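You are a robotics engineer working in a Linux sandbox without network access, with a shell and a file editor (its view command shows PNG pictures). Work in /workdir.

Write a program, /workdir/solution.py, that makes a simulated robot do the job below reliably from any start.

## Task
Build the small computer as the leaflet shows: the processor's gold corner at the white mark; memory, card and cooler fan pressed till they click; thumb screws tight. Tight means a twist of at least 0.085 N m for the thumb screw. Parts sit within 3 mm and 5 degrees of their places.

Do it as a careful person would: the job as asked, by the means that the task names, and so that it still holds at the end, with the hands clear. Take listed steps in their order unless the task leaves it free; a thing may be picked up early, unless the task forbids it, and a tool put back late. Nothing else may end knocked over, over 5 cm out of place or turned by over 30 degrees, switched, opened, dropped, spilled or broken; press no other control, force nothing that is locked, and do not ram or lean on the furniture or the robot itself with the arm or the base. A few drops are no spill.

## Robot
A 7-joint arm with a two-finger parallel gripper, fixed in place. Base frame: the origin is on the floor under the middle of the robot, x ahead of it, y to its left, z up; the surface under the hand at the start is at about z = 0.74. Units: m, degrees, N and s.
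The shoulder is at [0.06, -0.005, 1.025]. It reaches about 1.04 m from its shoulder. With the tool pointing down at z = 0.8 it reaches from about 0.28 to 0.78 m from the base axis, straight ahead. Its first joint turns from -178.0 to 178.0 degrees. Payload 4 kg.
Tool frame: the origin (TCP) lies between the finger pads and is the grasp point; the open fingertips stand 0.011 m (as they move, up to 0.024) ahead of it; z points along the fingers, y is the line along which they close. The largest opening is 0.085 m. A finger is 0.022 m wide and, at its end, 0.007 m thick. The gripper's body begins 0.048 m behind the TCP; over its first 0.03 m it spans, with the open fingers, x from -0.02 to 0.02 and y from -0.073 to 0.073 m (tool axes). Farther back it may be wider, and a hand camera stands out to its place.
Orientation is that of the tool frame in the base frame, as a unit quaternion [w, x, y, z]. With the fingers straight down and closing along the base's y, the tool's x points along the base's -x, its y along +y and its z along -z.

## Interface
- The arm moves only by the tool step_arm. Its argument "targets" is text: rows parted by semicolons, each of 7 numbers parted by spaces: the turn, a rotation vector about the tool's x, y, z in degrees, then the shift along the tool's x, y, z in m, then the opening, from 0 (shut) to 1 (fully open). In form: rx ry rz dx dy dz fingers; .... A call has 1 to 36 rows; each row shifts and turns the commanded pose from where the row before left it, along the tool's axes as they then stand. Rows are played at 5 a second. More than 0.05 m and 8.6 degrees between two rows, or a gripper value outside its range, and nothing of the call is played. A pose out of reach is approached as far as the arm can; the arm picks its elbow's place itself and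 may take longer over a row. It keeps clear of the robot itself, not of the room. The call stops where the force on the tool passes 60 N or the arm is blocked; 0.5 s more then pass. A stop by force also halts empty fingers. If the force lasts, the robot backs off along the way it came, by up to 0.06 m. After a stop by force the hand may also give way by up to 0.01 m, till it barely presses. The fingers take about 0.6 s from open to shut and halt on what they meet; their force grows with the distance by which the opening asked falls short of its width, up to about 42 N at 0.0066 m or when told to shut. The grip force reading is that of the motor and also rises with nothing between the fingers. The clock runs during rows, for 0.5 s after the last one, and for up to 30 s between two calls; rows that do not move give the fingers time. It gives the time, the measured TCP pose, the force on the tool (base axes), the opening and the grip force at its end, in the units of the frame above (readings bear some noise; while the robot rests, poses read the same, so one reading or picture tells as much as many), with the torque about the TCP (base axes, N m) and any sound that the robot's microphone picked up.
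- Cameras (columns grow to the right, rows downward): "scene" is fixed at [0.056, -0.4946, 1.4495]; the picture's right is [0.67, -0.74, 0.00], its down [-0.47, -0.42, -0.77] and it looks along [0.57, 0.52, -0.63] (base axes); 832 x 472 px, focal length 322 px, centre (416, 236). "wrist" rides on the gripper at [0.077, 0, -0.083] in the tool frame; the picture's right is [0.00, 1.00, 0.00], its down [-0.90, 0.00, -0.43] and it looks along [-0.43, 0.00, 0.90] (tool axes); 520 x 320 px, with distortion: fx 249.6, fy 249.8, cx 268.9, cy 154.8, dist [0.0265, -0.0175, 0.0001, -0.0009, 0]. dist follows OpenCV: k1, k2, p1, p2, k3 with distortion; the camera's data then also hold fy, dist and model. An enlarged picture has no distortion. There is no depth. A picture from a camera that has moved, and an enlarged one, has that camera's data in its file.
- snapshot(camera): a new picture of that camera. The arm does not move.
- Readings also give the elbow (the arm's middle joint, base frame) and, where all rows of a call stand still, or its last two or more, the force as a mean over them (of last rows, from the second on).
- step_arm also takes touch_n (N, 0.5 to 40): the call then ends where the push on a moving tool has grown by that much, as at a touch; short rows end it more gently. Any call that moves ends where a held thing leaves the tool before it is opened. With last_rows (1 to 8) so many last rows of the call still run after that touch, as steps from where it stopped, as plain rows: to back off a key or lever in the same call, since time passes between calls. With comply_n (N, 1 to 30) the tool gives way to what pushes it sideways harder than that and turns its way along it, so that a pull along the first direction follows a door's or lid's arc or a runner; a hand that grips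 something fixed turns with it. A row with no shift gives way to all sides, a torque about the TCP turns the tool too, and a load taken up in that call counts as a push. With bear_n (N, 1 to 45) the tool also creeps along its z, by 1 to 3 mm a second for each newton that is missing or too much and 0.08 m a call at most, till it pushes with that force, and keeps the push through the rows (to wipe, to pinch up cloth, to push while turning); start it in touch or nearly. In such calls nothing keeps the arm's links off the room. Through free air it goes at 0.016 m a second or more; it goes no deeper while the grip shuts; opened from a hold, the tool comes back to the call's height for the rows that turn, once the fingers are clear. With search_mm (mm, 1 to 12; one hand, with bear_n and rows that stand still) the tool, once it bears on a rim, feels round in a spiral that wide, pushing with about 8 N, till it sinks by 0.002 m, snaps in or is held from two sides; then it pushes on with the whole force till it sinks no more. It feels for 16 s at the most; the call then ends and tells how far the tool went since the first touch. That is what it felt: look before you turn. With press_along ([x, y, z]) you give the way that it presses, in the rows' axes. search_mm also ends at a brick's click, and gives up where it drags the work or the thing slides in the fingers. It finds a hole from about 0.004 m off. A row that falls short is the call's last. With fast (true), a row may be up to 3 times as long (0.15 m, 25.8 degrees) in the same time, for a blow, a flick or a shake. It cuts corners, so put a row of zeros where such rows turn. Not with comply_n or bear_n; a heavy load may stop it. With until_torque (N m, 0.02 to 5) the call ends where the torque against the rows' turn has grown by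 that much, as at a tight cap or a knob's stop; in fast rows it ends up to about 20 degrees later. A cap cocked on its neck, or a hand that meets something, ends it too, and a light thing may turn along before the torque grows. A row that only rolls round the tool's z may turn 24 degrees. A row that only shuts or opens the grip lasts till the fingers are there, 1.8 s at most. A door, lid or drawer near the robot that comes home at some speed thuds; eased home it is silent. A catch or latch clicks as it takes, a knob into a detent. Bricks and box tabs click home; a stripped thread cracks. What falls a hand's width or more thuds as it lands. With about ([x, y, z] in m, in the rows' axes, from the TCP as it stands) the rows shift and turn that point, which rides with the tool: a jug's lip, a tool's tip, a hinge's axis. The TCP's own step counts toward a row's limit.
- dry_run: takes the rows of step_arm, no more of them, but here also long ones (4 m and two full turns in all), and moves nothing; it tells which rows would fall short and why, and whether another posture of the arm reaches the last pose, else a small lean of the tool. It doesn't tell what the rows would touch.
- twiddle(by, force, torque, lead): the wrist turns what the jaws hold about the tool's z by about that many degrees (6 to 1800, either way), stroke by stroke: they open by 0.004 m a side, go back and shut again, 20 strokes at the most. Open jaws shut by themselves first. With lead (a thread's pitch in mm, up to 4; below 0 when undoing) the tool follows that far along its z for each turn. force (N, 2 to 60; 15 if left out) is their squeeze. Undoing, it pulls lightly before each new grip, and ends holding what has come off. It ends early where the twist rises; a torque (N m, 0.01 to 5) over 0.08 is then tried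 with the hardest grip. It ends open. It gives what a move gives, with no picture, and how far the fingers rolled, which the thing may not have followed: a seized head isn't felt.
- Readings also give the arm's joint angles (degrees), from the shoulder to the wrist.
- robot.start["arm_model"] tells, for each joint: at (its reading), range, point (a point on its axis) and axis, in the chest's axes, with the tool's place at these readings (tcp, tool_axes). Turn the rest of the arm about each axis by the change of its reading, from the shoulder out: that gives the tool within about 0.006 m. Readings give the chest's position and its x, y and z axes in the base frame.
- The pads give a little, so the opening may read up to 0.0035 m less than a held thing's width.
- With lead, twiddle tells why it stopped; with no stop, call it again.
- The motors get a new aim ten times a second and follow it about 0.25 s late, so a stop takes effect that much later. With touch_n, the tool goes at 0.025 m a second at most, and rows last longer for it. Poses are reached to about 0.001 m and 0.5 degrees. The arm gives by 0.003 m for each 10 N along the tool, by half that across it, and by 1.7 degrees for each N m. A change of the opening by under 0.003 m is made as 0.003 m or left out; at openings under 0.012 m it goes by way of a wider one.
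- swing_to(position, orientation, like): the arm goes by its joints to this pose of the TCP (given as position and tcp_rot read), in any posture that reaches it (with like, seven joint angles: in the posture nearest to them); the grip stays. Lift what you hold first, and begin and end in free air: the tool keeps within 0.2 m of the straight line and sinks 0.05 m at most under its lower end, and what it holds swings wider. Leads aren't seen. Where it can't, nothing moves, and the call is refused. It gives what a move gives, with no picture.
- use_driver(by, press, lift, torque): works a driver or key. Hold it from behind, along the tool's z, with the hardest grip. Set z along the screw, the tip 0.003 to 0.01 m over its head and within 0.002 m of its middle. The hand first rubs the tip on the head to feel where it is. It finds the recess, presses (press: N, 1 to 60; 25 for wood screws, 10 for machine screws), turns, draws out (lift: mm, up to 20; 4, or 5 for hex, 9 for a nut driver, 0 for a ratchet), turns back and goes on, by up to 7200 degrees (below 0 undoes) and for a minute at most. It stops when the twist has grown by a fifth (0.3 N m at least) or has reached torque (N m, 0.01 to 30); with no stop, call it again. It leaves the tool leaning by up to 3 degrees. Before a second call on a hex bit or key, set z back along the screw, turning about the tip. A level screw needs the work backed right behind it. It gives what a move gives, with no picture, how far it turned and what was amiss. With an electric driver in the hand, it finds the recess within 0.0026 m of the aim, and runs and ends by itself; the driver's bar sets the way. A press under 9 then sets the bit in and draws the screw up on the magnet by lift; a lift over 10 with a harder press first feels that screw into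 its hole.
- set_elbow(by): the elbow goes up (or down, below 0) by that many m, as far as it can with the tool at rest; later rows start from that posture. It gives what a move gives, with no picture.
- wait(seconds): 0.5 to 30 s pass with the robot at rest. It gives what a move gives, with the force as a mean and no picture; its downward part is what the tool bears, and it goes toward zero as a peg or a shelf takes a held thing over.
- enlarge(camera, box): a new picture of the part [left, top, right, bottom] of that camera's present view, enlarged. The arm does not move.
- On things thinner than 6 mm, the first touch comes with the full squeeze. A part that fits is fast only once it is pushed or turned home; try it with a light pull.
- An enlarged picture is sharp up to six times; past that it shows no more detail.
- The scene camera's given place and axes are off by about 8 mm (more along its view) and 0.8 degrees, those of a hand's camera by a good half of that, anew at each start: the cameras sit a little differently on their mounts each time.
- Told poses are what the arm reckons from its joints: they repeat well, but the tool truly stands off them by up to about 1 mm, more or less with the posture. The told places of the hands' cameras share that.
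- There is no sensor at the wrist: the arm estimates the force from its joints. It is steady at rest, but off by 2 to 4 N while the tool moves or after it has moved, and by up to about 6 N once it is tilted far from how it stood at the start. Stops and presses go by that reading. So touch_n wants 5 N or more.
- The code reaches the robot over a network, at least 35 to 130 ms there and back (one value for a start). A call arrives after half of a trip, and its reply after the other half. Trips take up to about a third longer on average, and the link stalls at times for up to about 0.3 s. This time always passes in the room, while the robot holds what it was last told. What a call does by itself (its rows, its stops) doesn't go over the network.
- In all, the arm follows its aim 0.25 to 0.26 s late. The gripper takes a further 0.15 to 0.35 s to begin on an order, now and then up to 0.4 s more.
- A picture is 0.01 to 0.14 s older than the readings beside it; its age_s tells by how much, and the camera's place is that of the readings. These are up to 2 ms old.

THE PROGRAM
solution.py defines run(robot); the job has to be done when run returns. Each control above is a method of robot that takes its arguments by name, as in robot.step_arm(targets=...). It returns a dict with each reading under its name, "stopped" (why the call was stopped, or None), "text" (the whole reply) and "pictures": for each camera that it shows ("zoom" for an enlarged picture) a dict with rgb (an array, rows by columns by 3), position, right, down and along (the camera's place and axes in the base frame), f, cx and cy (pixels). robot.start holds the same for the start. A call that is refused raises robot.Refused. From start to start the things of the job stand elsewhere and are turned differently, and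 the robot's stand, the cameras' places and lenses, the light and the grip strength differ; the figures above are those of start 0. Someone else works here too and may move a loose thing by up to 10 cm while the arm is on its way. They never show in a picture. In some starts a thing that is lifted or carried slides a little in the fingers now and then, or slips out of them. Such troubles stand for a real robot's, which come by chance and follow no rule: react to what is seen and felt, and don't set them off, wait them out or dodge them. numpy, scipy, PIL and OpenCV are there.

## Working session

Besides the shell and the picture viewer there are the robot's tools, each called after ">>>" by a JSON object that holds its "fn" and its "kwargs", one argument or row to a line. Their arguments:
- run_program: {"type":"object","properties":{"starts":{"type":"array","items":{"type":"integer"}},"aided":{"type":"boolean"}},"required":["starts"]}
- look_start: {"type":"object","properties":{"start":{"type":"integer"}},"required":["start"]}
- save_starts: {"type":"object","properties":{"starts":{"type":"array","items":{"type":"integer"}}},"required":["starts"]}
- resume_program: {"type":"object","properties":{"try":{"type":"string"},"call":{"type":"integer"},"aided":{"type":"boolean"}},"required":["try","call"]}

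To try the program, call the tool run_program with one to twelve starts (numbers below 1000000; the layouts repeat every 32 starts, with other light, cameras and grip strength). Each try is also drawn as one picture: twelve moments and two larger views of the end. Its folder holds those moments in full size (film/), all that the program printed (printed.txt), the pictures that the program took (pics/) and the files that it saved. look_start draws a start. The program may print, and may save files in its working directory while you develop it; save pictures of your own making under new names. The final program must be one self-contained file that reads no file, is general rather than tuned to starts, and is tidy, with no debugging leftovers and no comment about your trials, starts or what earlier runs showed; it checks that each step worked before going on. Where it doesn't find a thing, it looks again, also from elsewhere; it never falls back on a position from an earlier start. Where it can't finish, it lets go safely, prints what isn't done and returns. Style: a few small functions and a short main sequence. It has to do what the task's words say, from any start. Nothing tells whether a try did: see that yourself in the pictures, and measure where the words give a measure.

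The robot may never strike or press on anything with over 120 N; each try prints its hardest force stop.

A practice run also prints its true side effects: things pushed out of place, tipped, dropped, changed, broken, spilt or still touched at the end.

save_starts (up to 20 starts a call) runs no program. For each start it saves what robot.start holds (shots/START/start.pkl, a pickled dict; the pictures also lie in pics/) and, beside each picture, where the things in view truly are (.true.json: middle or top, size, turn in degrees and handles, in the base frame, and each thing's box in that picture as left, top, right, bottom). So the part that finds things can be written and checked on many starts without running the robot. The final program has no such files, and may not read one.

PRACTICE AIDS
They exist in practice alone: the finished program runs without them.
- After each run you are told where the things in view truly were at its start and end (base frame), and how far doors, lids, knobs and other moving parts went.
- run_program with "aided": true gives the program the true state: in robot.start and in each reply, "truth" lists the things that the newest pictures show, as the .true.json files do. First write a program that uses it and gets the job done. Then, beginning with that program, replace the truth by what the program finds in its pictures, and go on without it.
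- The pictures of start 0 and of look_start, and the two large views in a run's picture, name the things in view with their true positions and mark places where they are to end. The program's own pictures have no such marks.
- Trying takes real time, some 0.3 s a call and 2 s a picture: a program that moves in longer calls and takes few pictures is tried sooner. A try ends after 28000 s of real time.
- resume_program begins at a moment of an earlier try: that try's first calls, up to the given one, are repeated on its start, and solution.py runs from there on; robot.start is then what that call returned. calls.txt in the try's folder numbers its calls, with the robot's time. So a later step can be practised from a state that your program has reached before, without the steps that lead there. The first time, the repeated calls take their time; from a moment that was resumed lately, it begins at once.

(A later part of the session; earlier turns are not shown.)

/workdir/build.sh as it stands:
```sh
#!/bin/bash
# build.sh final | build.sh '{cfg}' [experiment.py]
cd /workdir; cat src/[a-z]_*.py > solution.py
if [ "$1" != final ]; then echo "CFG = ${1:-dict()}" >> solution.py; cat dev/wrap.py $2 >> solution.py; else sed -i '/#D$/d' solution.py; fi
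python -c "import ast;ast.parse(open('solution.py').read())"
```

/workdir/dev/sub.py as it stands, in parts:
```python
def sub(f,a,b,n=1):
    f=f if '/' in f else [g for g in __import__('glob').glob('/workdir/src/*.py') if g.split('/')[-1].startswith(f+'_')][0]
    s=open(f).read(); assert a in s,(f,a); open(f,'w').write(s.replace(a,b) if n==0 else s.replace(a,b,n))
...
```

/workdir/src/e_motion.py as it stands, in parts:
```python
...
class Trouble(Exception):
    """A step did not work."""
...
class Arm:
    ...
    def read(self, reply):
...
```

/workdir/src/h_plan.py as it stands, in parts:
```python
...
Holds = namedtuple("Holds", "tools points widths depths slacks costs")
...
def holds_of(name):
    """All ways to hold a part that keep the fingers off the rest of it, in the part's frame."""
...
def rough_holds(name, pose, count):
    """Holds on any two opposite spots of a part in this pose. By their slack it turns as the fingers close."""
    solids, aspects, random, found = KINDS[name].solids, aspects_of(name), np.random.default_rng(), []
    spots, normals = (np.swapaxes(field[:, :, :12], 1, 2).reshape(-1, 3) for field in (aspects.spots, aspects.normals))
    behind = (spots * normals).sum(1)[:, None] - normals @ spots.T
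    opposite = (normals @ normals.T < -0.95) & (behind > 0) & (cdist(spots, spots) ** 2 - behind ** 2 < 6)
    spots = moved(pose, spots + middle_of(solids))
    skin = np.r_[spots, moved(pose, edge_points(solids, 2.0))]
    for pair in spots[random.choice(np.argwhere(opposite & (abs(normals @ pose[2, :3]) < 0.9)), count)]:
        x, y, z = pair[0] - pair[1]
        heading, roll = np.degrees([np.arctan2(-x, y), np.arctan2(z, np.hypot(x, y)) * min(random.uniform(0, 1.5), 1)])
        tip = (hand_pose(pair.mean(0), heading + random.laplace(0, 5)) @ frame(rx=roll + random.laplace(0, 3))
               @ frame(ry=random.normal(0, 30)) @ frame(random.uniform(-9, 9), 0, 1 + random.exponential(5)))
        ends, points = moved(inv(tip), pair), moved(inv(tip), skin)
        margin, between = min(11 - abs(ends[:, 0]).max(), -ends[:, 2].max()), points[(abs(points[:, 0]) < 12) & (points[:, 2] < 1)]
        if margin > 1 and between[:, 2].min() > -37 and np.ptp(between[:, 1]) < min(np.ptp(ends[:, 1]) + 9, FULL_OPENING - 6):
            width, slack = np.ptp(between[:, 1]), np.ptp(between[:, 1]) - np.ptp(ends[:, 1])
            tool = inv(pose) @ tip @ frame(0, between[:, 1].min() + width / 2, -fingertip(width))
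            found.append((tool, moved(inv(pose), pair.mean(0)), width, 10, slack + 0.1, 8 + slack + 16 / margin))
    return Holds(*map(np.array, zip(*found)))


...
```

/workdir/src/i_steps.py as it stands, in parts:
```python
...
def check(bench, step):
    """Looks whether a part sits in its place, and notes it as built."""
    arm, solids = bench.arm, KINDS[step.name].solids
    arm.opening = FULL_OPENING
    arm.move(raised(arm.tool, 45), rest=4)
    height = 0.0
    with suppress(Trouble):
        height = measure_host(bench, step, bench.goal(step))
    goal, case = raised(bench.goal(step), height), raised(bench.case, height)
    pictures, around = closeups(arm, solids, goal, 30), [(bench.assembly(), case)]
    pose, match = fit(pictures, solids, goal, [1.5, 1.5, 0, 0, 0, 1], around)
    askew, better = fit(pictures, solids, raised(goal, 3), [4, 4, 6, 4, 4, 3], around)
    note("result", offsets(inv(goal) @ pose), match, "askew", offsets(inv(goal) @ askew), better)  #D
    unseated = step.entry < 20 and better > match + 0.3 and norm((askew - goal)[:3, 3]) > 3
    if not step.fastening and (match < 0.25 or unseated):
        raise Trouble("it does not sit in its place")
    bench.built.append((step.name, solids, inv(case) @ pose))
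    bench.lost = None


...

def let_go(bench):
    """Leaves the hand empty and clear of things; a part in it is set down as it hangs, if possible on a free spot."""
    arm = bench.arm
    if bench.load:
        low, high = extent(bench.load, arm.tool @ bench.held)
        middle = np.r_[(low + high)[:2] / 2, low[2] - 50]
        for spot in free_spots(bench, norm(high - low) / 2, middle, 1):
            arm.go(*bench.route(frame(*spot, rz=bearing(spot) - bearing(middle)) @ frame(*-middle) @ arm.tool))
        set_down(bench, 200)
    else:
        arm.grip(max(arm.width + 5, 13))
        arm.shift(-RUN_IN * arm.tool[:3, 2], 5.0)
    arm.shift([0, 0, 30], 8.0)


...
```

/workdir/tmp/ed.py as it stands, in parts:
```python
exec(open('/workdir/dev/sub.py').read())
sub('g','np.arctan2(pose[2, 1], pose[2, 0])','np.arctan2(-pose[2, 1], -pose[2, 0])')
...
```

```bash
cd /workdir && cat src/g_* | cut -c1-200 | head -300; cat dev/ck.py | cut -c1-220 | head -60
```

```text
# ---------------------------------------------------------------- finding a part that fell

Aspects = namedtuple("Aspects", "directions spots normals shades area points across length")
HUES = np.array([[1 / 3, 1 / 3, 1 / 3], [1, -1, 0], [0.5, 0.5, -1]], np.float32).T
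QUARTER_TURNS = np.array([frame(0, 0, 0, *turn) for turn in Rotation.create_group("O").as_rotvec(degrees=True)])
SAMPLES, UNKNOWN_SHADE = 120, 8.0


def palette_of(name):
    return np.unique([solid.colour for solid in KINDS[name].solids], axis=0)


@lru_cache(None)
def aspects_of(name):
    """How a part looks from many directions: spots on its faces and points on its edges, about its middle."""
    solids = placed(KINDS[name].solids, frame(*-middle_of(KINDS[name].solids)))
    picks, aspects = np.arange(SAMPLES) * 0.618034 % 1, []
    for k, height in enumerate(np.linspace(-0.995, 0.995, 200)):
        camera = frame(rz=137.508 * k) @ frame(ry=np.degrees(np.arccos(height))) @ frame(rz=23) @ frame(z=400, rx=180)
        view = plain_view(camera, norm(corners(solids), axis=1).max())
        seen = view.pixels(corners(solids, inv(camera)))
        rays = view.rays(pixel_grid(seen.min(0), seen.max(0), 50))
        depth, colour, normal = trace([(solids, frame())], camera, rays)
        hits, line = np.flatnonzero(depth < np.inf), outline(view, solids, frame(), spacing=5)
        apart = np.sort(np.unique(np.round(line.points @ camera[:3, :2] / 2), axis=0, return_index=True)[1])
        some, few = (indices[(picks * len(indices)).astype(int)] for indices in (hits, apart))
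        shades = norm(colour[some, None] / shading(normal[some, None]) - palette_of(name), axis=2).argmin(1)
        aspects.append((-camera[:3, 2], moved(camera, rays[some] * depth[some, None]).T, normal[some].T, shades,
                        len(hits) * np.ptp(seen, axis=0).prod(), line.points[few].T, camera[:3, :2] @ line.across[few].T, len(apart)))
    aspects = Aspects(*(np.array(field, np.float32) for field in zip(*aspects)))
    return aspects._replace(area=aspects.area / aspects.area.max(), length=aspects.length / aspects.length.max())


def shade_of(rgb):
    """Brightness and two measures of hue, in a scale where a change of light is a shift."""
    return np.log(np.asarray(rgb, np.float32) + 20) @ HUES


def likelihood(seen, usual, spread):
    return 1 / spread.prod(-1) / (1 + (((seen - usual) / spread) ** 2).sum(-1) / 5) ** 4


def leeway(shade):
    return np.r_[0.22, [0.025 + 0.12 * norm(shade[1:])] * 2]


def explained(seen, colour, clear):
    """How well each pixel goes with the others that should show the same known surface."""
    usual, spread, surfaces = shade_of(colour), np.zeros(seen.shape), colour.round() @ [1, 500, 250000]
    for surface in np.unique(surfaces):
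        these = surfaces == surface
        shade = usual[these][0]
        misses = seen[these & clear] - shade
        misses = np.r_[misses[norm(misses / leeway(shade), axis=1) < 3], np.outer([-1, 0, 1] * 10, leeway(shade))]
        usual[these] += np.median(misses, 0)
        spread[these] = 1.5 * np.median(abs(misses - np.median(misses, 0)), 0) + [0.03, 0.01, 0.01]
    return np.max([likelihood(seen, np.roll(usual, shift, (0, 1)), np.roll(spread, shift, (0, 1)))
                   for shift in product((-1, 0, 1), repeat=2)], 0)


class Clues:
    """The edges in a picture, and where it shows one of a part's colours rather than the things known to be there."""

    def __init__(self, picture, name, things):
        self.picture, self.aspects = picture, aspects_of(name)
        columns, rows = np.array(picture.rgb.shape[1::-1]) // 2
        rays = picture.rays(np.stack(np.meshgrid(range(columns), range(rows)), -1).reshape(-1, 2) * 2 + 0.5)
        depth, colour, _ = (np.reshape(field, (rows, columns, -1)) for field in trace(things, picture.pose, rays))
        hidden = trace(picture.blockers, picture.pose, rays)[0].reshape(rows, columns) <= depth[..., 0]
        clear = cv2.dilate(hidden.astype(np.uint8), None, iterations=2, borderValue=1) == 0
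        self.depth = np.where(clear, cv2.dilate(depth, None) + 4, 0)
        rgb = picture.rgb[:2 * rows, :2 * columns]
        seen = shade_of(cv2.resize(rgb, (columns, rows), interpolation=cv2.INTER_AREA))
        seen -= np.median((seen - shade_of(colour))[clear], 0)
        known = explained(seen, colour, clear) + UNKNOWN_SHADE
        self.gains = np.array([np.clip(np.log(likelihood(seen, shade, leeway(shade)) / known) / 2, -1, 1) * clear
                               for colour in palette_of(name) for shade in shade_of([0.55 * colour, colour])], np.float32)
        self.edges = edge_field(np.log(cv2.GaussianBlur(rgb, (0, 0), 0.6) + 30))

    def blur(self, width):
        """Spreads the clues over so many mm."""
        pixels = max(width * self.picture.focal / 700, 0.4)
        self.colours = np.array([cv2.GaussianBlur(gain, (0, 0), pixels) for gain in self.gains])
        self.field = cv2.GaussianBlur(self.edges, (0, 0), pixels) * np.sqrt(1 + pixels)

    def spots(self, views, points):
        """The rows and columns where points appear, and whether they are in sight."""
        points = views[:, :3, :3] @ points + views[:, :3, 3:]
        u, v = (np.clip((points[:, k] / points[:, 2] * self.picture.focal + self.picture.centre[k] + 0.5) / 2, 0, side - 1).astype(int)
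                for k, side in enumerate(self.depth.shape[::-1]))
        return v, u, points[:, 2] < self.depth[v, u]

    def scores(self, poses, count, lenience):
        """How much better the picture is explained with the part's middle in each pose, by so many of its points."""
        views, aspects = (inv(self.picture.pose) @ poses).astype(np.float32), self.aspects
        k = (np.einsum("nji,nj->ni", views[:, :3, :3], -views[:, :3, 3]) @ aspects.directions.T).argmax(1)
        v, u, shows = self.spots(views, aspects.spots[k, :, :count])
        lit = (poses[:, 2:3, :3].astype(np.float32) @ aspects.normals[k, :, :count])[:, 0] > 0.6
        colours = (self.colours[2 * aspects.shades[k, :count].astype(int) + lit, v, u] + lenience) * shows
        v, u, shows = self.spots(views, aspects.points[k, :, :count])
        x, y = np.moveaxis(views[:, :2, :3] @ aspects.across[k, :, :count], 1, 0)
        edges = (self.field[v, u, 0] * (x * x - y * y) + self.field[v, u, 1] * 2 * x * y) * shows
        return colours.mean(1) * aspects.area[k] + 2 * (1 - lenience) * edges.mean(1) * aspects.length[k]


class Ground:
    """The height of what a part may rest on, round a point. Into its own stand the part may also sink."""

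    def __init__(self, things, stand, point, radius):
        self.low, side = point[:2] - radius, int(radius)
        rays = np.c_[pixel_grid([-radius / 1e6] * 2, [radius / 1e6] * 2, side) * [1, -1], np.ones(side ** 2)]
        firm = [([solid for solid in solids if all(solid is not other for other in stand)], pose) for solids, pose in things]
        under, over = (np.maximum(1e6 - trace(some, frame(*point[:2], 1e6, rx=180), rays)[0], TABLE_Z).reshape(side, side)
                       for some in (firm, things))
        self.under, self.over = cv2.erode(under, None), cv2.dilate(over, None, iterations=2)

    def settled(self, poses, points):
        """The poses, raised or lowered so that the points neither sink into the ground nor float over it."""
        spots = poses[:, :3, :3] @ points.T + poses[:, :3, 3:]
        u, v = (np.clip((spots[:, k] - self.low[k]) / 2, 0, len(self.under) - 1).astype(int) for k in (0, 1))
        poses[:, 2, 3] += np.clip(0, (self.under[v, u] - spots[:, 2]).max(1) - 2, (self.over[v, u] - spots[:, 2]).max(1) + 2)
        return poses


def varied(poses, shifts, turns):
    poses = poses.copy()
    poses[:, :3, :3] = Rotation.from_rotvec(turns, degrees=True).as_matrix() @ poses[:, :3, :3]
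    poses[:, :3, 3] += shifts
    return poses


def likely_poses(name, pictures, things, fellows, last, radius=170):
    """The poses round its last one, and off its fellows' middles, in which a part best explains the pictures."""
    solids, random = KINDS[name].solids, np.random.default_rng(0)
    middle, sides = frame(*middle_of(solids)), np.ptp(extent(solids), axis=0)
    size = np.sqrt(np.sort(sides)[1:].prod()) * 1.5
    strides = np.array([(sides + size) / 4, 75 * size / np.sqrt(sides @ sides - sides ** 2)])
    last, outside = last @ middle, corners(solids, inv(middle))
    clues = [Clues(picture, name, things) for picture in pictures]
    ground = Ground(things, KINDS[name].stand, last[:3, 3], radius + size)
    feet = np.r_[aspects_of(name).spots[::3, :, 7], outside[np.unique((random.normal(size=(200, 3)) @ outside.T).argmax(1))]]

    def rate(poses, width):
        for clue in clues:
            clue.blur(width * size / 2)
        batches = [ground.settled(batch, feet) for batch in np.array_split(poses, 1 + len(poses) // 500)]
        scores = [np.mean([clue.scores(batch, 40 if width > 0.1 else SAMPLES, max(6 * width - 0.3, 0)) for clue in clues], 0)
                  for batch in batches]
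        return np.concatenate(scores) - sum(norm(poses[:, :3, 3] - fellow, axis=1) < 8 for fellow in fellows)

    def climb(poses, widths, share):
        """Improves each pose by ever smaller random steps, going on with a share of them each time."""
        for width in np.geomspace(*widths, 20):
            tries = np.repeat(poses, 24, 0)
            steps = random.normal(size=(len(tries), 2, 3)) * random.choice([0, 0.5, 1.5], (len(tries), 2, 3)) * width * strides
            steps[::24] = 0
            tries = varied(tries, *np.einsum("nij,nkj->kni", tries[:, :3, :3], steps))
            scores = rate(tries, width).reshape(-1, 24)
            order = np.argsort(-scores.max(1))[:int(share * len(poses)) + 1]
            poses, scores = tries[24 * order + scores.argmax(1)[order]], scores.max(1)[order]
        return distinct(name, poses[scores > scores[0] - 0.4]), scores[0]

    count = 50000
    anyhow = varied(QUARTER_TURNS[random.integers(24, size=count)], last[:3, 3] + random.uniform(-radius, radius, (count, 3)),
                    random.normal(size=(count, 3)) * random.choice([2, 25], (count, 1)))
    anyhow = varied(anyhow, 0, random.uniform(-180, 180, (count, 1)) * [0, 0, 1])
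    alike = varied(np.tile(last, (count // 4, 1, 1)), *random.standard_t(3, (2, count // 4, 3)) * [[[10]], [[5]]])
    twins = [turn for turn in QUARTER_TURNS if np.allclose(extent(solids, turn @ inv(middle)), extent(solids, inv(middle)), 0.4)]
    seeds = [pose @ turn for poses, keep, width in ((anyhow, 350, 0.2), (alike, 50, 0.06))
             for pose in climb(poses[np.argsort(-rate(poses, width))[:keep]], (width, 0.025), 0.89)[0][:2] for turn in twins]
    poses, score = climb(np.array(seeds * 4), (0.06, 0.006), 1)
    return [pose @ inv(middle) for pose in poses[:10]], score


def turn_between(name, pose, other):
    """By how many degrees two poses of a part differ."""
    return min(norm(offsets(inv(other) @ pose @ turn)[3:]) for turn in turns_of(name))


def distinct(name, poses):
    chosen = []
    for pose in poses:
        if all(turn_between(name, pose, other) > 20 or norm((pose - other)[:3, 3]) > 10 for other in chosen):
            chosen.append(pose)
    return chosen


def colour_gains(picture, solids, poses, things):
    """For each of a part's possible poses, the area that it explains better than the known things do, and all that it covers."""
    seen = np.concatenate([corners(solids, inv(picture.pose) @ pose) for pose in poses])
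    low, high = picture.pixels(seen).min(0), picture.pixels(seen).max(0)
    pixels = pixel_grid(low - 20, high + 20, 160)
    pixels = pixels[picture.inside(pixels, 1)]
    pixels = pixels[trace(picture.blockers, picture.pose, picture.rays(pixels))[0] > seen[:, 2].min()]
    if len(pixels) < 500:
        return np.zeros((2, len(poses)))
    depth, behind, _ = trace(things, picture.pose, picture.rays(pixels))
    depths, colours, _ = map(np.array, zip(*(trace([(solids, pose)], picture.pose, picture.rays(pixels)) for pose in poses)))
    shades = shade_of(sampled(cv2.GaussianBlur(picture.rgb, (0, 0), 0.8), pixels[None])[0])
    misses = shades - shade_of([behind, *np.where((depths < depth)[..., None], colours, behind)])
    misses = np.minimum((((misses - np.median(misses, (0, 1))) / [0.7, 0.2, 0.2]) ** 2).sum(2), 1).sum(1)
    return np.array([misses[0] - misses[1:], (depths < depth).sum(1)]) * (high - low + 40).prod() * (seen[:, 2].mean() / picture.focal / 160) ** 2


def best_pose(name, pictures, things, poses, last):
    """Of a part's possible poses, the one that close pictures bear out best, in doubt the one most like its last.

    Also gives the share of its edges, and that of its area, which speak for it.
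    """
    solids = KINDS[name].solids
    middle, sides = frame(*middle_of(solids)), np.ptp(extent(solids), axis=0)
    spread = [2, 2, 2, *230 / np.sqrt(sides @ sides - sides ** 2)]
    poses, matches = zip(*(fit(pictures, solids, pose, spread, things, pose @ middle) for pose in poses))
    gains, areas = np.mean([colour_gains(picture, solids, poses, things) for picture in pictures], 0)
    _dbg.append((gains, areas, np.array(matches), poses))  #D
    merits = gains - [turn_between(name, pose, last) / 30 for pose in poses]
    best = np.argmax(np.where(np.array(matches) > max(matches) - 0.12, merits, -np.inf))
    again = fit(pictures, solids, poses[best], spread, things, poses[best] @ middle)
    return *max(again, (poses[best], matches[best]), key=lambda result: result[1]), gains[best] / (areas[best] + 1)


def at_rest(name, pose):
    """The pose, made level if it nearly is, and brought to the table, the case's floor or the stand if it is nearly there."""
    if name == "thumb screw":
        pose = pose @ frame(rz=np.degrees(np.arctan2(-pose[2, 1], -pose[2, 0])))
    kind, axis = KINDS[name], pose[:3, abs(pose[2, :3]).argmax()]
    middle, tilt = extent(kind.solids, pose).mean(0), np.degrees(np.cross(axis, [0, 0, np.sign(axis[2])]))
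    pose = frame(*middle, *tilt * (norm(tilt) < 2)) @ frame(*-middle) @ pose
    levels = np.array([TABLE_Z, FLOOR_Z, TABLE_Z + extent(kind.solids, kind.seats[0])[0, 2]])
    gap = min(levels - extent(kind.solids, pose)[0, 2], key=abs)
    return raised(pose, gap * (abs(gap) < 2))


def look_round(bench, point, radius):
    """Pictures of the space round a point from several sides."""
    arm, pictures = bench.arm, []
    here = frame(*point, rz=bearing(point))
    arm.go(raised(arm.tool, np.clip(LOOK_Z - arm.tool[2, 3], 0, 60)), rest=0)
    arm.opening = FULL_OPENING
    for offset in ((0, -170, 0), (-130, 0, 0), (0, 170, 0), (70, 0, 0)):
        spot = np.clip(moved(inv(bench.case) @ here, offset), [-420, -230, -8], [520, 100, -8])
        bench.travel(view_pose(moved(bench.case, spot), point), rest=3)
        pictures.append(arm.look(corners([box(-radius, radius, -radius, radius, -20, 20, GREY)], here), 0))
        pictures[-1].blockers.append((LEAFLET_SPACE, bench.leaflet))
    return pictures


def find_lost(bench, name):
    """Looks for a part that is loose, where it last was and then all over the bench, and notes it as a lot."""
    solids, things = KINDS[name].solids, [*bench.things()[:-1], (TABLE_TOP, bench.case)]
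    middle, radius = middle_of(solids), norm(np.ptp(extent(solids), axis=0)) / 2
    fellows, last = [moved(pose, middle) for pose in bench.poses_of(name)], moved(bench.lost, middle)
    elsewhere = sorted(moved(bench.case, [(*spot, 17) for spot in SURVEY_SPOTS]), key=lambda spot: norm(spot - last))
    for spot in [np.r_[last[:2], TABLE_Z + 25], *elsewhere]:
        wide = look_round(bench, spot, 140)
        poses, score = likely_poses(name, wide, things, fellows, frame(*spot - last) @ bench.lost)
        note("   likely", len(poses), score)  #D
        if score > 0.25:
            close = look_round(bench, moved(poses[0], middle), radius + 15)
            poses += [bench.lost] * int(norm(moved(poses[0], middle) - last) < 20)
            pose, match, share = best_pose(name, close, things, poses, bench.lost)
            note("   share", share)  #D
            _dump(bench, name, wide, close, pose, match)  #D
            if match > 0.3 and match * (share + 0.1) > 0.09:
                bench.lost, ground = None, frame(*pose[:2, 3], TABLE_Z)
                bench.lots.insert(0, Lot(name, ground, [inv(ground) @ at_rest(name, pose)]))
                return
    raise Trouble("it was not found")


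def locate(bench, name):
    """The lot that holds the next part of this kind. One that is missing from the kit is looked for as a loose one."""
    if bench.lost is not None:
        find_lost(bench, name)
    lot = next(lot for lot in bench.lots if lot.name == name and lot.seats)
    known = lot.pose
    for shift in ((0, 0), (60, -50), (-50, 50), (30, 80)):
        if lot.pose is None:
            survey(bench, shift)
        if lot.loose or lot.pose is not None and inspect(bench, lot):
            return lot
    lot.pose, bench.lost = known, (bench.case if known is None else known) @ lot.seats.pop()
    return locate(bench, name)


# ck.py RUNPREFIX...: end state of aided runs against the leaflet
import pickle,glob,sys,re,numpy as np
W={'small mainboard':([(-68,9.5,770)],360),'new processor':([(-54,27.5,763)],360),'small heatsink':([(-54,27.5,782)],180),'cooler fan':([(-54,27.5,801)],90),'network card':([(-129.5,47.5,784)],360),
'blue memory module':([(-62,-28.5,775),(-62,-50.5,775)],360),'slim power unit':([(121,22,769)],360),'twin drive cage':([(53,22,779)],360),'white case fan':([(53,-80,778)],360),'small hard drive':([(40.5,38,794),(65.5,38,
'thumb screw':([(-145,-67.5,765),(9,53.5,765),(53,-40,765)],1)}
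for d in sorted(g for a in sys.argv[1:] for g in glob.glob('/workdir/runs/%s*'%a)):
    T=pickle.load(open(d+'/truth.pkl','rb')); L=[t for n in sorted(T) for t in T[n]]; case=[t for t in L if t['name']=='small computer case'][-1]
    a=np.radians(case['yaw']); R=np.array([[np.cos(a),np.sin(a),0],[-np.sin(a),np.cos(a),0],[0,0,1]]); bad=[]; worst=0
    for name,(spots,sym) in W.items():
        for s in spots:
            c=[(R@(1000*(np.array(t['centre'])-[*case['centre'][:2],0]))-s,t) for t in L if t['name']==name]; c=[x for x in c if np.linalg.norm(x[0])<11]
            if not c: bad.append(name+' MISSING'); continue
            e,t=c[-1]; y=(t['yaw']-case['yaw']+sym/2)%sym-sym/2; worst=max(worst,np.linalg.norm(e))
            if np.linalg.norm(e)>2.5 or abs(y)>3 or t['tilt']>2: bad.append('%s %s yaw %d tilt %d'%(name,e.round(1),y,t['tilt']))
    log=open(d+'/log.txt').read(); steps=re.split('== step ',log)[1:]
    print(d.split('/')[-1],'OK' if not bad else bad,'worst %.1f'%worst,'snaps',[s.split()[0] for s in steps if re.search('heard[^|]*(snap|click)',s)],'tight',[s.split()[0] for s in steps if 'torque asked' in s],'sounds',
```

```bash
cd /workdir && for f in runs/0{28,29,30,31,32,33}*/log.txt; do grep -H "left the tool" $f | sed 's/runs\///; s/\/log.txt//' | cut -c1-130; done | head -50; ls runs | tail -8; du -sh runs | cut -c1-30; df -h /workdir | tail -1
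```

```text
028_start0:  c193 665s go<travel<insert 30  [414.8 340.2 873. ] F [0.0, -0.1, 1.7] M [-0.04, 0.1, 0.04] w 26.3 g 2.6 j3,7 [14.5, -
028_start10:  c163 609s grip<take<move_part 3  [188.9 496.9 781.9] F [0.4, 0.8, 1.3] M [-0.09, 0.02, -0.05] w 29.3 g 0.2 j3,7 [-29
028_start12:  c149 592s go<travel<insert 16  [398.  490.1 865.3] F [1.4, 1.2, 0.7] M [-0.27, 0.27, -0.19] w 28.9 g 0.1 j3,7 [-26.5
028_start7:  c245 744s shift<take<move_part 8  [422.2 152.9 828.2] F [-1.6, 0.0, -1.9] M [0.02, -0.3, -0.09] w 0.0 g 34.4 j3,7 [-1
028_start7:  c859 2086s go<move<travel 25  [587.2  69.6 809.9] F [-2.7, 0.4, 3.1] M [-0.07, -0.39, -0.02] w 0.0 g 31.6 j3,7 [16.6,
028_start7:  c928 2261s go<travel<insert 36  [257.5 406.5 917.9] F [-2.9, 0.9, -0.1] M [-0.13, -0.26, -0.17] w 26.5 g 0.0 j3,7 [-4
028_start7:  c1142 2666s go<move<press_from_above 25  [423.4 380.1 845.7] F [-2.4, -1.0, 0.1] M [0.1, -0.4, -0.02] w 0.0 g 34.4 j3
028_start7:  c1265 2909s go<travel<insert 36  [585.5 117.4 917. ] F [-2.0, -0.6, -0.3] M [0.08, -0.18, 0.22] w 0.0 g 30.5 j3,7 [38
028_start7:  c1501 3393s shift<take<move_part 8  [353.4 279.9 816.9] F [-0.8, -0.7, -2.1] M [0.16, -0.15, -0.1] w 0.0 g 32.5 j3,7 
028_start7:  c1813 4181s shift<set_down<take 13 {'touch_n': 7} [836.4 227.6 854.2] F [-2.0, 0.0, 0.7] M [0.05, -0.22, 0.12] w 0.0 
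028_start9:  c357 922s go<travel<insert 19  [486.6 316.6 885.5] F [0.0, -0.4, 1.9] M [-0.01, 0.27, 0.16] w 0.0 g 31.9 j3,7 [5.3, -
028_start9:  c398 1009s go<travel<insert 36  [517.  277.8 921.6] F [-1.5, 0.4, 3.3] M [-0.27, 0.33, 0.21] w 28.3 g 0.1 j3,7 [41.7,
028_start9:  c459 1160s shift<take<move_part 8  [580.6 277.  785.3] F [0.2, 0.1, 1.3] M [-0.22, 0.17, 0.07] w 27.3 g 0.0 j3,7 [-21
031_start11:  c380 1003s shift<take<move_part 8  [670.  -55.2 806.3] F [-0.7, 1.7, 0.5] M [-0.11, 0.04, 0.16] w 6.5 g 3.1 j3,7 [6.
031_start17:  c138 577s go<travel<insert 17  [262.2 349.1 865.5] F [-1.4, -0.1, 1.4] M [-0.07, -0.3, 0.04] w 28.9 g 0.1 j3,7 [-4.0
031_start3:  c134 586s go<travel<insert 17  [413.4 428.7 853.2] F [0.6, 1.1, 0.4] M [-0.37, -0.01, 0.01] w 28.4 g 0.0 j3,7 [-27.6,
031_start3:  c242 812s go<travel<insert 20  [368.9 148.2 898.3] F [0.3, -0.1, -0.3] M [-0.02, -0.12, 0.05] w 0.0 g 33.8 j3,7 [-21.
031_start7:  c80 138s go<travel<insert 17  [353.2 427.9 855. ] F [-1.8, -0.4, 0.8] M [0.0, -0.22, 0.06] w 0.0 g 33.0 j3,7 [-21.9, 
033_start1:  c541 1124s shift<take<move_part 8  [415.6 380.6 851.1] F [-0.6, 1.6, -0.1] M [-0.02, -0.14, -0.15] w 0.7 g 0.0 j3,7 [
033_start1:  c568 1201s grip<take<move_part 3  [406.7 376.2 832.7] F [-3.8, -1.6, 8.9] M [-0.09, -0.36, -0.25] w 0.0 g 31.4 j3,7 [
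033_start1:  c658 1451s grip<take<move_part 3  [395.3 323.7 789.8] F [-0.5, 2.8, 0.8] M [-0.18, -0.18, -0.38] w 0.0 g 31.8 j3,7 [3
033_start1:  c690 1530s shift<take<move_part 8  [414.7 379.8 838.8] F [-1.5, 2.0, 0.1] M [-0.04, -0.42, -0.34] w 0.0 g 26.7 j3,7 [
033_start1:  c752 1691s grip<take<move_part 3  [430.3 382.2 832.7] F [0.3, 0.3, 0.9] M [0.08, -0.08, -0.19] w 0.0 g 34.5 j3,7 [-32
033_start19:  c1742 4626s go<travel<insert 36  [229.  446.1 942. ] F [-1.0, -2.3, 0.5] M [0.23, 0.16, 0.37] w 0.0 g 28.8 j3,7 [-30
032_start13
032_start16
033_start1
033_start15
033_start19
033_start5
033_start6
033_start8
14G	runs
/dev/vda        252G   16G   66G  20% /grep: runs/029*/log.txt: No such file or directory
```

```bash
cd /workdir && sed -n 80,120p dev/wrap.py | cut -c1-260; cat dev/sub.py | cut -c1-200; cat dev/ov.sh dev/fs.sh dev/cl.sh | cut -c1-300
```

```text
        for n, p, seats, kit in st['lots']: l = Lot(n, p, None if kit or 'lost' not in st['bench'] else seats); l.seats = seats; bench.lots.append(l)
        bench.__dict__.update(st['bench']); bench.case[2, 3] = FLOOR_Z; bench.built = [(n, CASE if n == 'case' else KINDS[n].solids, p) for n, p in st['built']]
        _L['n'] += st['n']; del STEPS[:st['k']]; _L['k'] = st['k']
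    else:
        bench = _prepare(robot); _L['k'] = 0
        note('mount', offsets(bench.arm.mount), 'case', offsets(bench.case), 'leaflet', offsets(inv(bench.case) @ bench.leaflet))
        for l in bench.lots: note('  lot', l.name, None if l.pose is None else offsets(l.pose)[[0, 1, 5]])
    if 'count' in CFG: del STEPS[CFG['count']:]
    return bench
def install(bench, step):
    if _L['k'] in CFG.get('skip', ()): _L['k'] += 1; return
    _L['name'] = step.name; _save(bench, _L['k']); note('== step', _L['k'], step.name, 'after call', _L['n'], 'cpu %.0f' % time.process_time()); _L['k'] += 1
    r = _install(bench, step); _save(bench, _L['k']); return r
_run = run
def run(robot):
    t = time.time(); note('keys', list(robot.start))
    try: _run(Spy(robot))
    except Exception as e:
        note(traceback.format_exc()); print('EXC', repr(e), 'step', _L.get('k'))
    note('END real %.0f cpu %.0f' % (time.time() - t, time.process_time())); pickle.dump(_L['truth'], open('truth.pkl', 'wb'))
def sub(f,a,b,n=1):
    f=f if '/' in f else [g for g in __import__('glob').glob('/workdir/src/*.py') if g.split('/')[-1].startswith(f+'_')][0]
    s=open(f).read(); assert a in s,(f,a); open(f,'w').write(s.replace(a,b) if n==0 else s.replace(a,b,n))
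def between(f,a,z,b):
    f=f if '/' in f else [g for g in __import__('glob').glob('/workdir/src/*.py') if g.split('/')[-1].startswith(f+'_')][0]
    s=open(f).read(); i=s.index(a); j=s.index(z,i+1); open(f,'w').write(s[:i]+b+s[j:])
#!/bin/bash
# ov.sh RUN [from] [to]: overview of plans, finds and troubles
sed -n "/== step ${2:-0} /,\$p" runs/$1/log.txt | sed "/== step ${3:-99} /q" | grep -e "== step" -e "   plan" -e FOUND -e TROUBLE -e "GAVE UP" -e likely -e "^END" -e Error | sed -e 's/  */ /g' -e 's/-0\. /0 /g;s/-0\.\]/0]/g' -e 's/array//g' -e "s/[(),']//g" -e 's/\[ /[/g' -e 's/\. / /g;s/\.\]/]/g' |
#!/bin/bash
# fs.sh RUNPREFIX: unusual stops
for f in runs/$1*/log.txt; do grep "STOP" $f | grep -v -e "as much as was asked" -e "left the tool" -e "torque asked" | sed -e 's/j3,7 \[[^]]*\]//' -e 's/M \[[^]]*\]//' -e 's/joints allow.*//' -e 's/  */ /g' -e "s|^|$(echo $f | sed 's/.*start//;s/.log.txt//')|" | cut -c1-${2:-230}; done
#!/bin/bash
# cl.sh RUN from to [width]: calls in a range
awk -v a=$2 -v b=$3 '/^  c[0-9]+ /{n=substr($1,2)+0} n>=a && n<=b' runs/$1/log.txt | sed -e 's/mean force: \[[^]]*\] *|* *//' -e 's/|* *stops so far.*//' -e 's/joints allow a turn about the tool.s z of: \[[^]]*\]//g' -e 's/j3,7 \[[^]]*\]//' -e 's/the force on the tool changed by as much as was asked
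```

```bash
cd /workdir && python - <<'E'
exec(open('/workdir/dev/sub.py').read())
sub('h','''8 + slack + 16 / margin))
    return Holds(*map(np.array, zip(*found)))''','''8 + slack + 16 / margin))
    return Holds(*map(np.array, zip(*found))) if found else holds_of(name)''')
sub('i','''    let_go(bench)
    raise Trouble("no hold''','''    with suppress(Trouble):
        let_go(bench)
    raise Trouble("no hold''')
E
./build.sh 'dict(tight=True)' dev/e8.py
```

```text
(no output)
```

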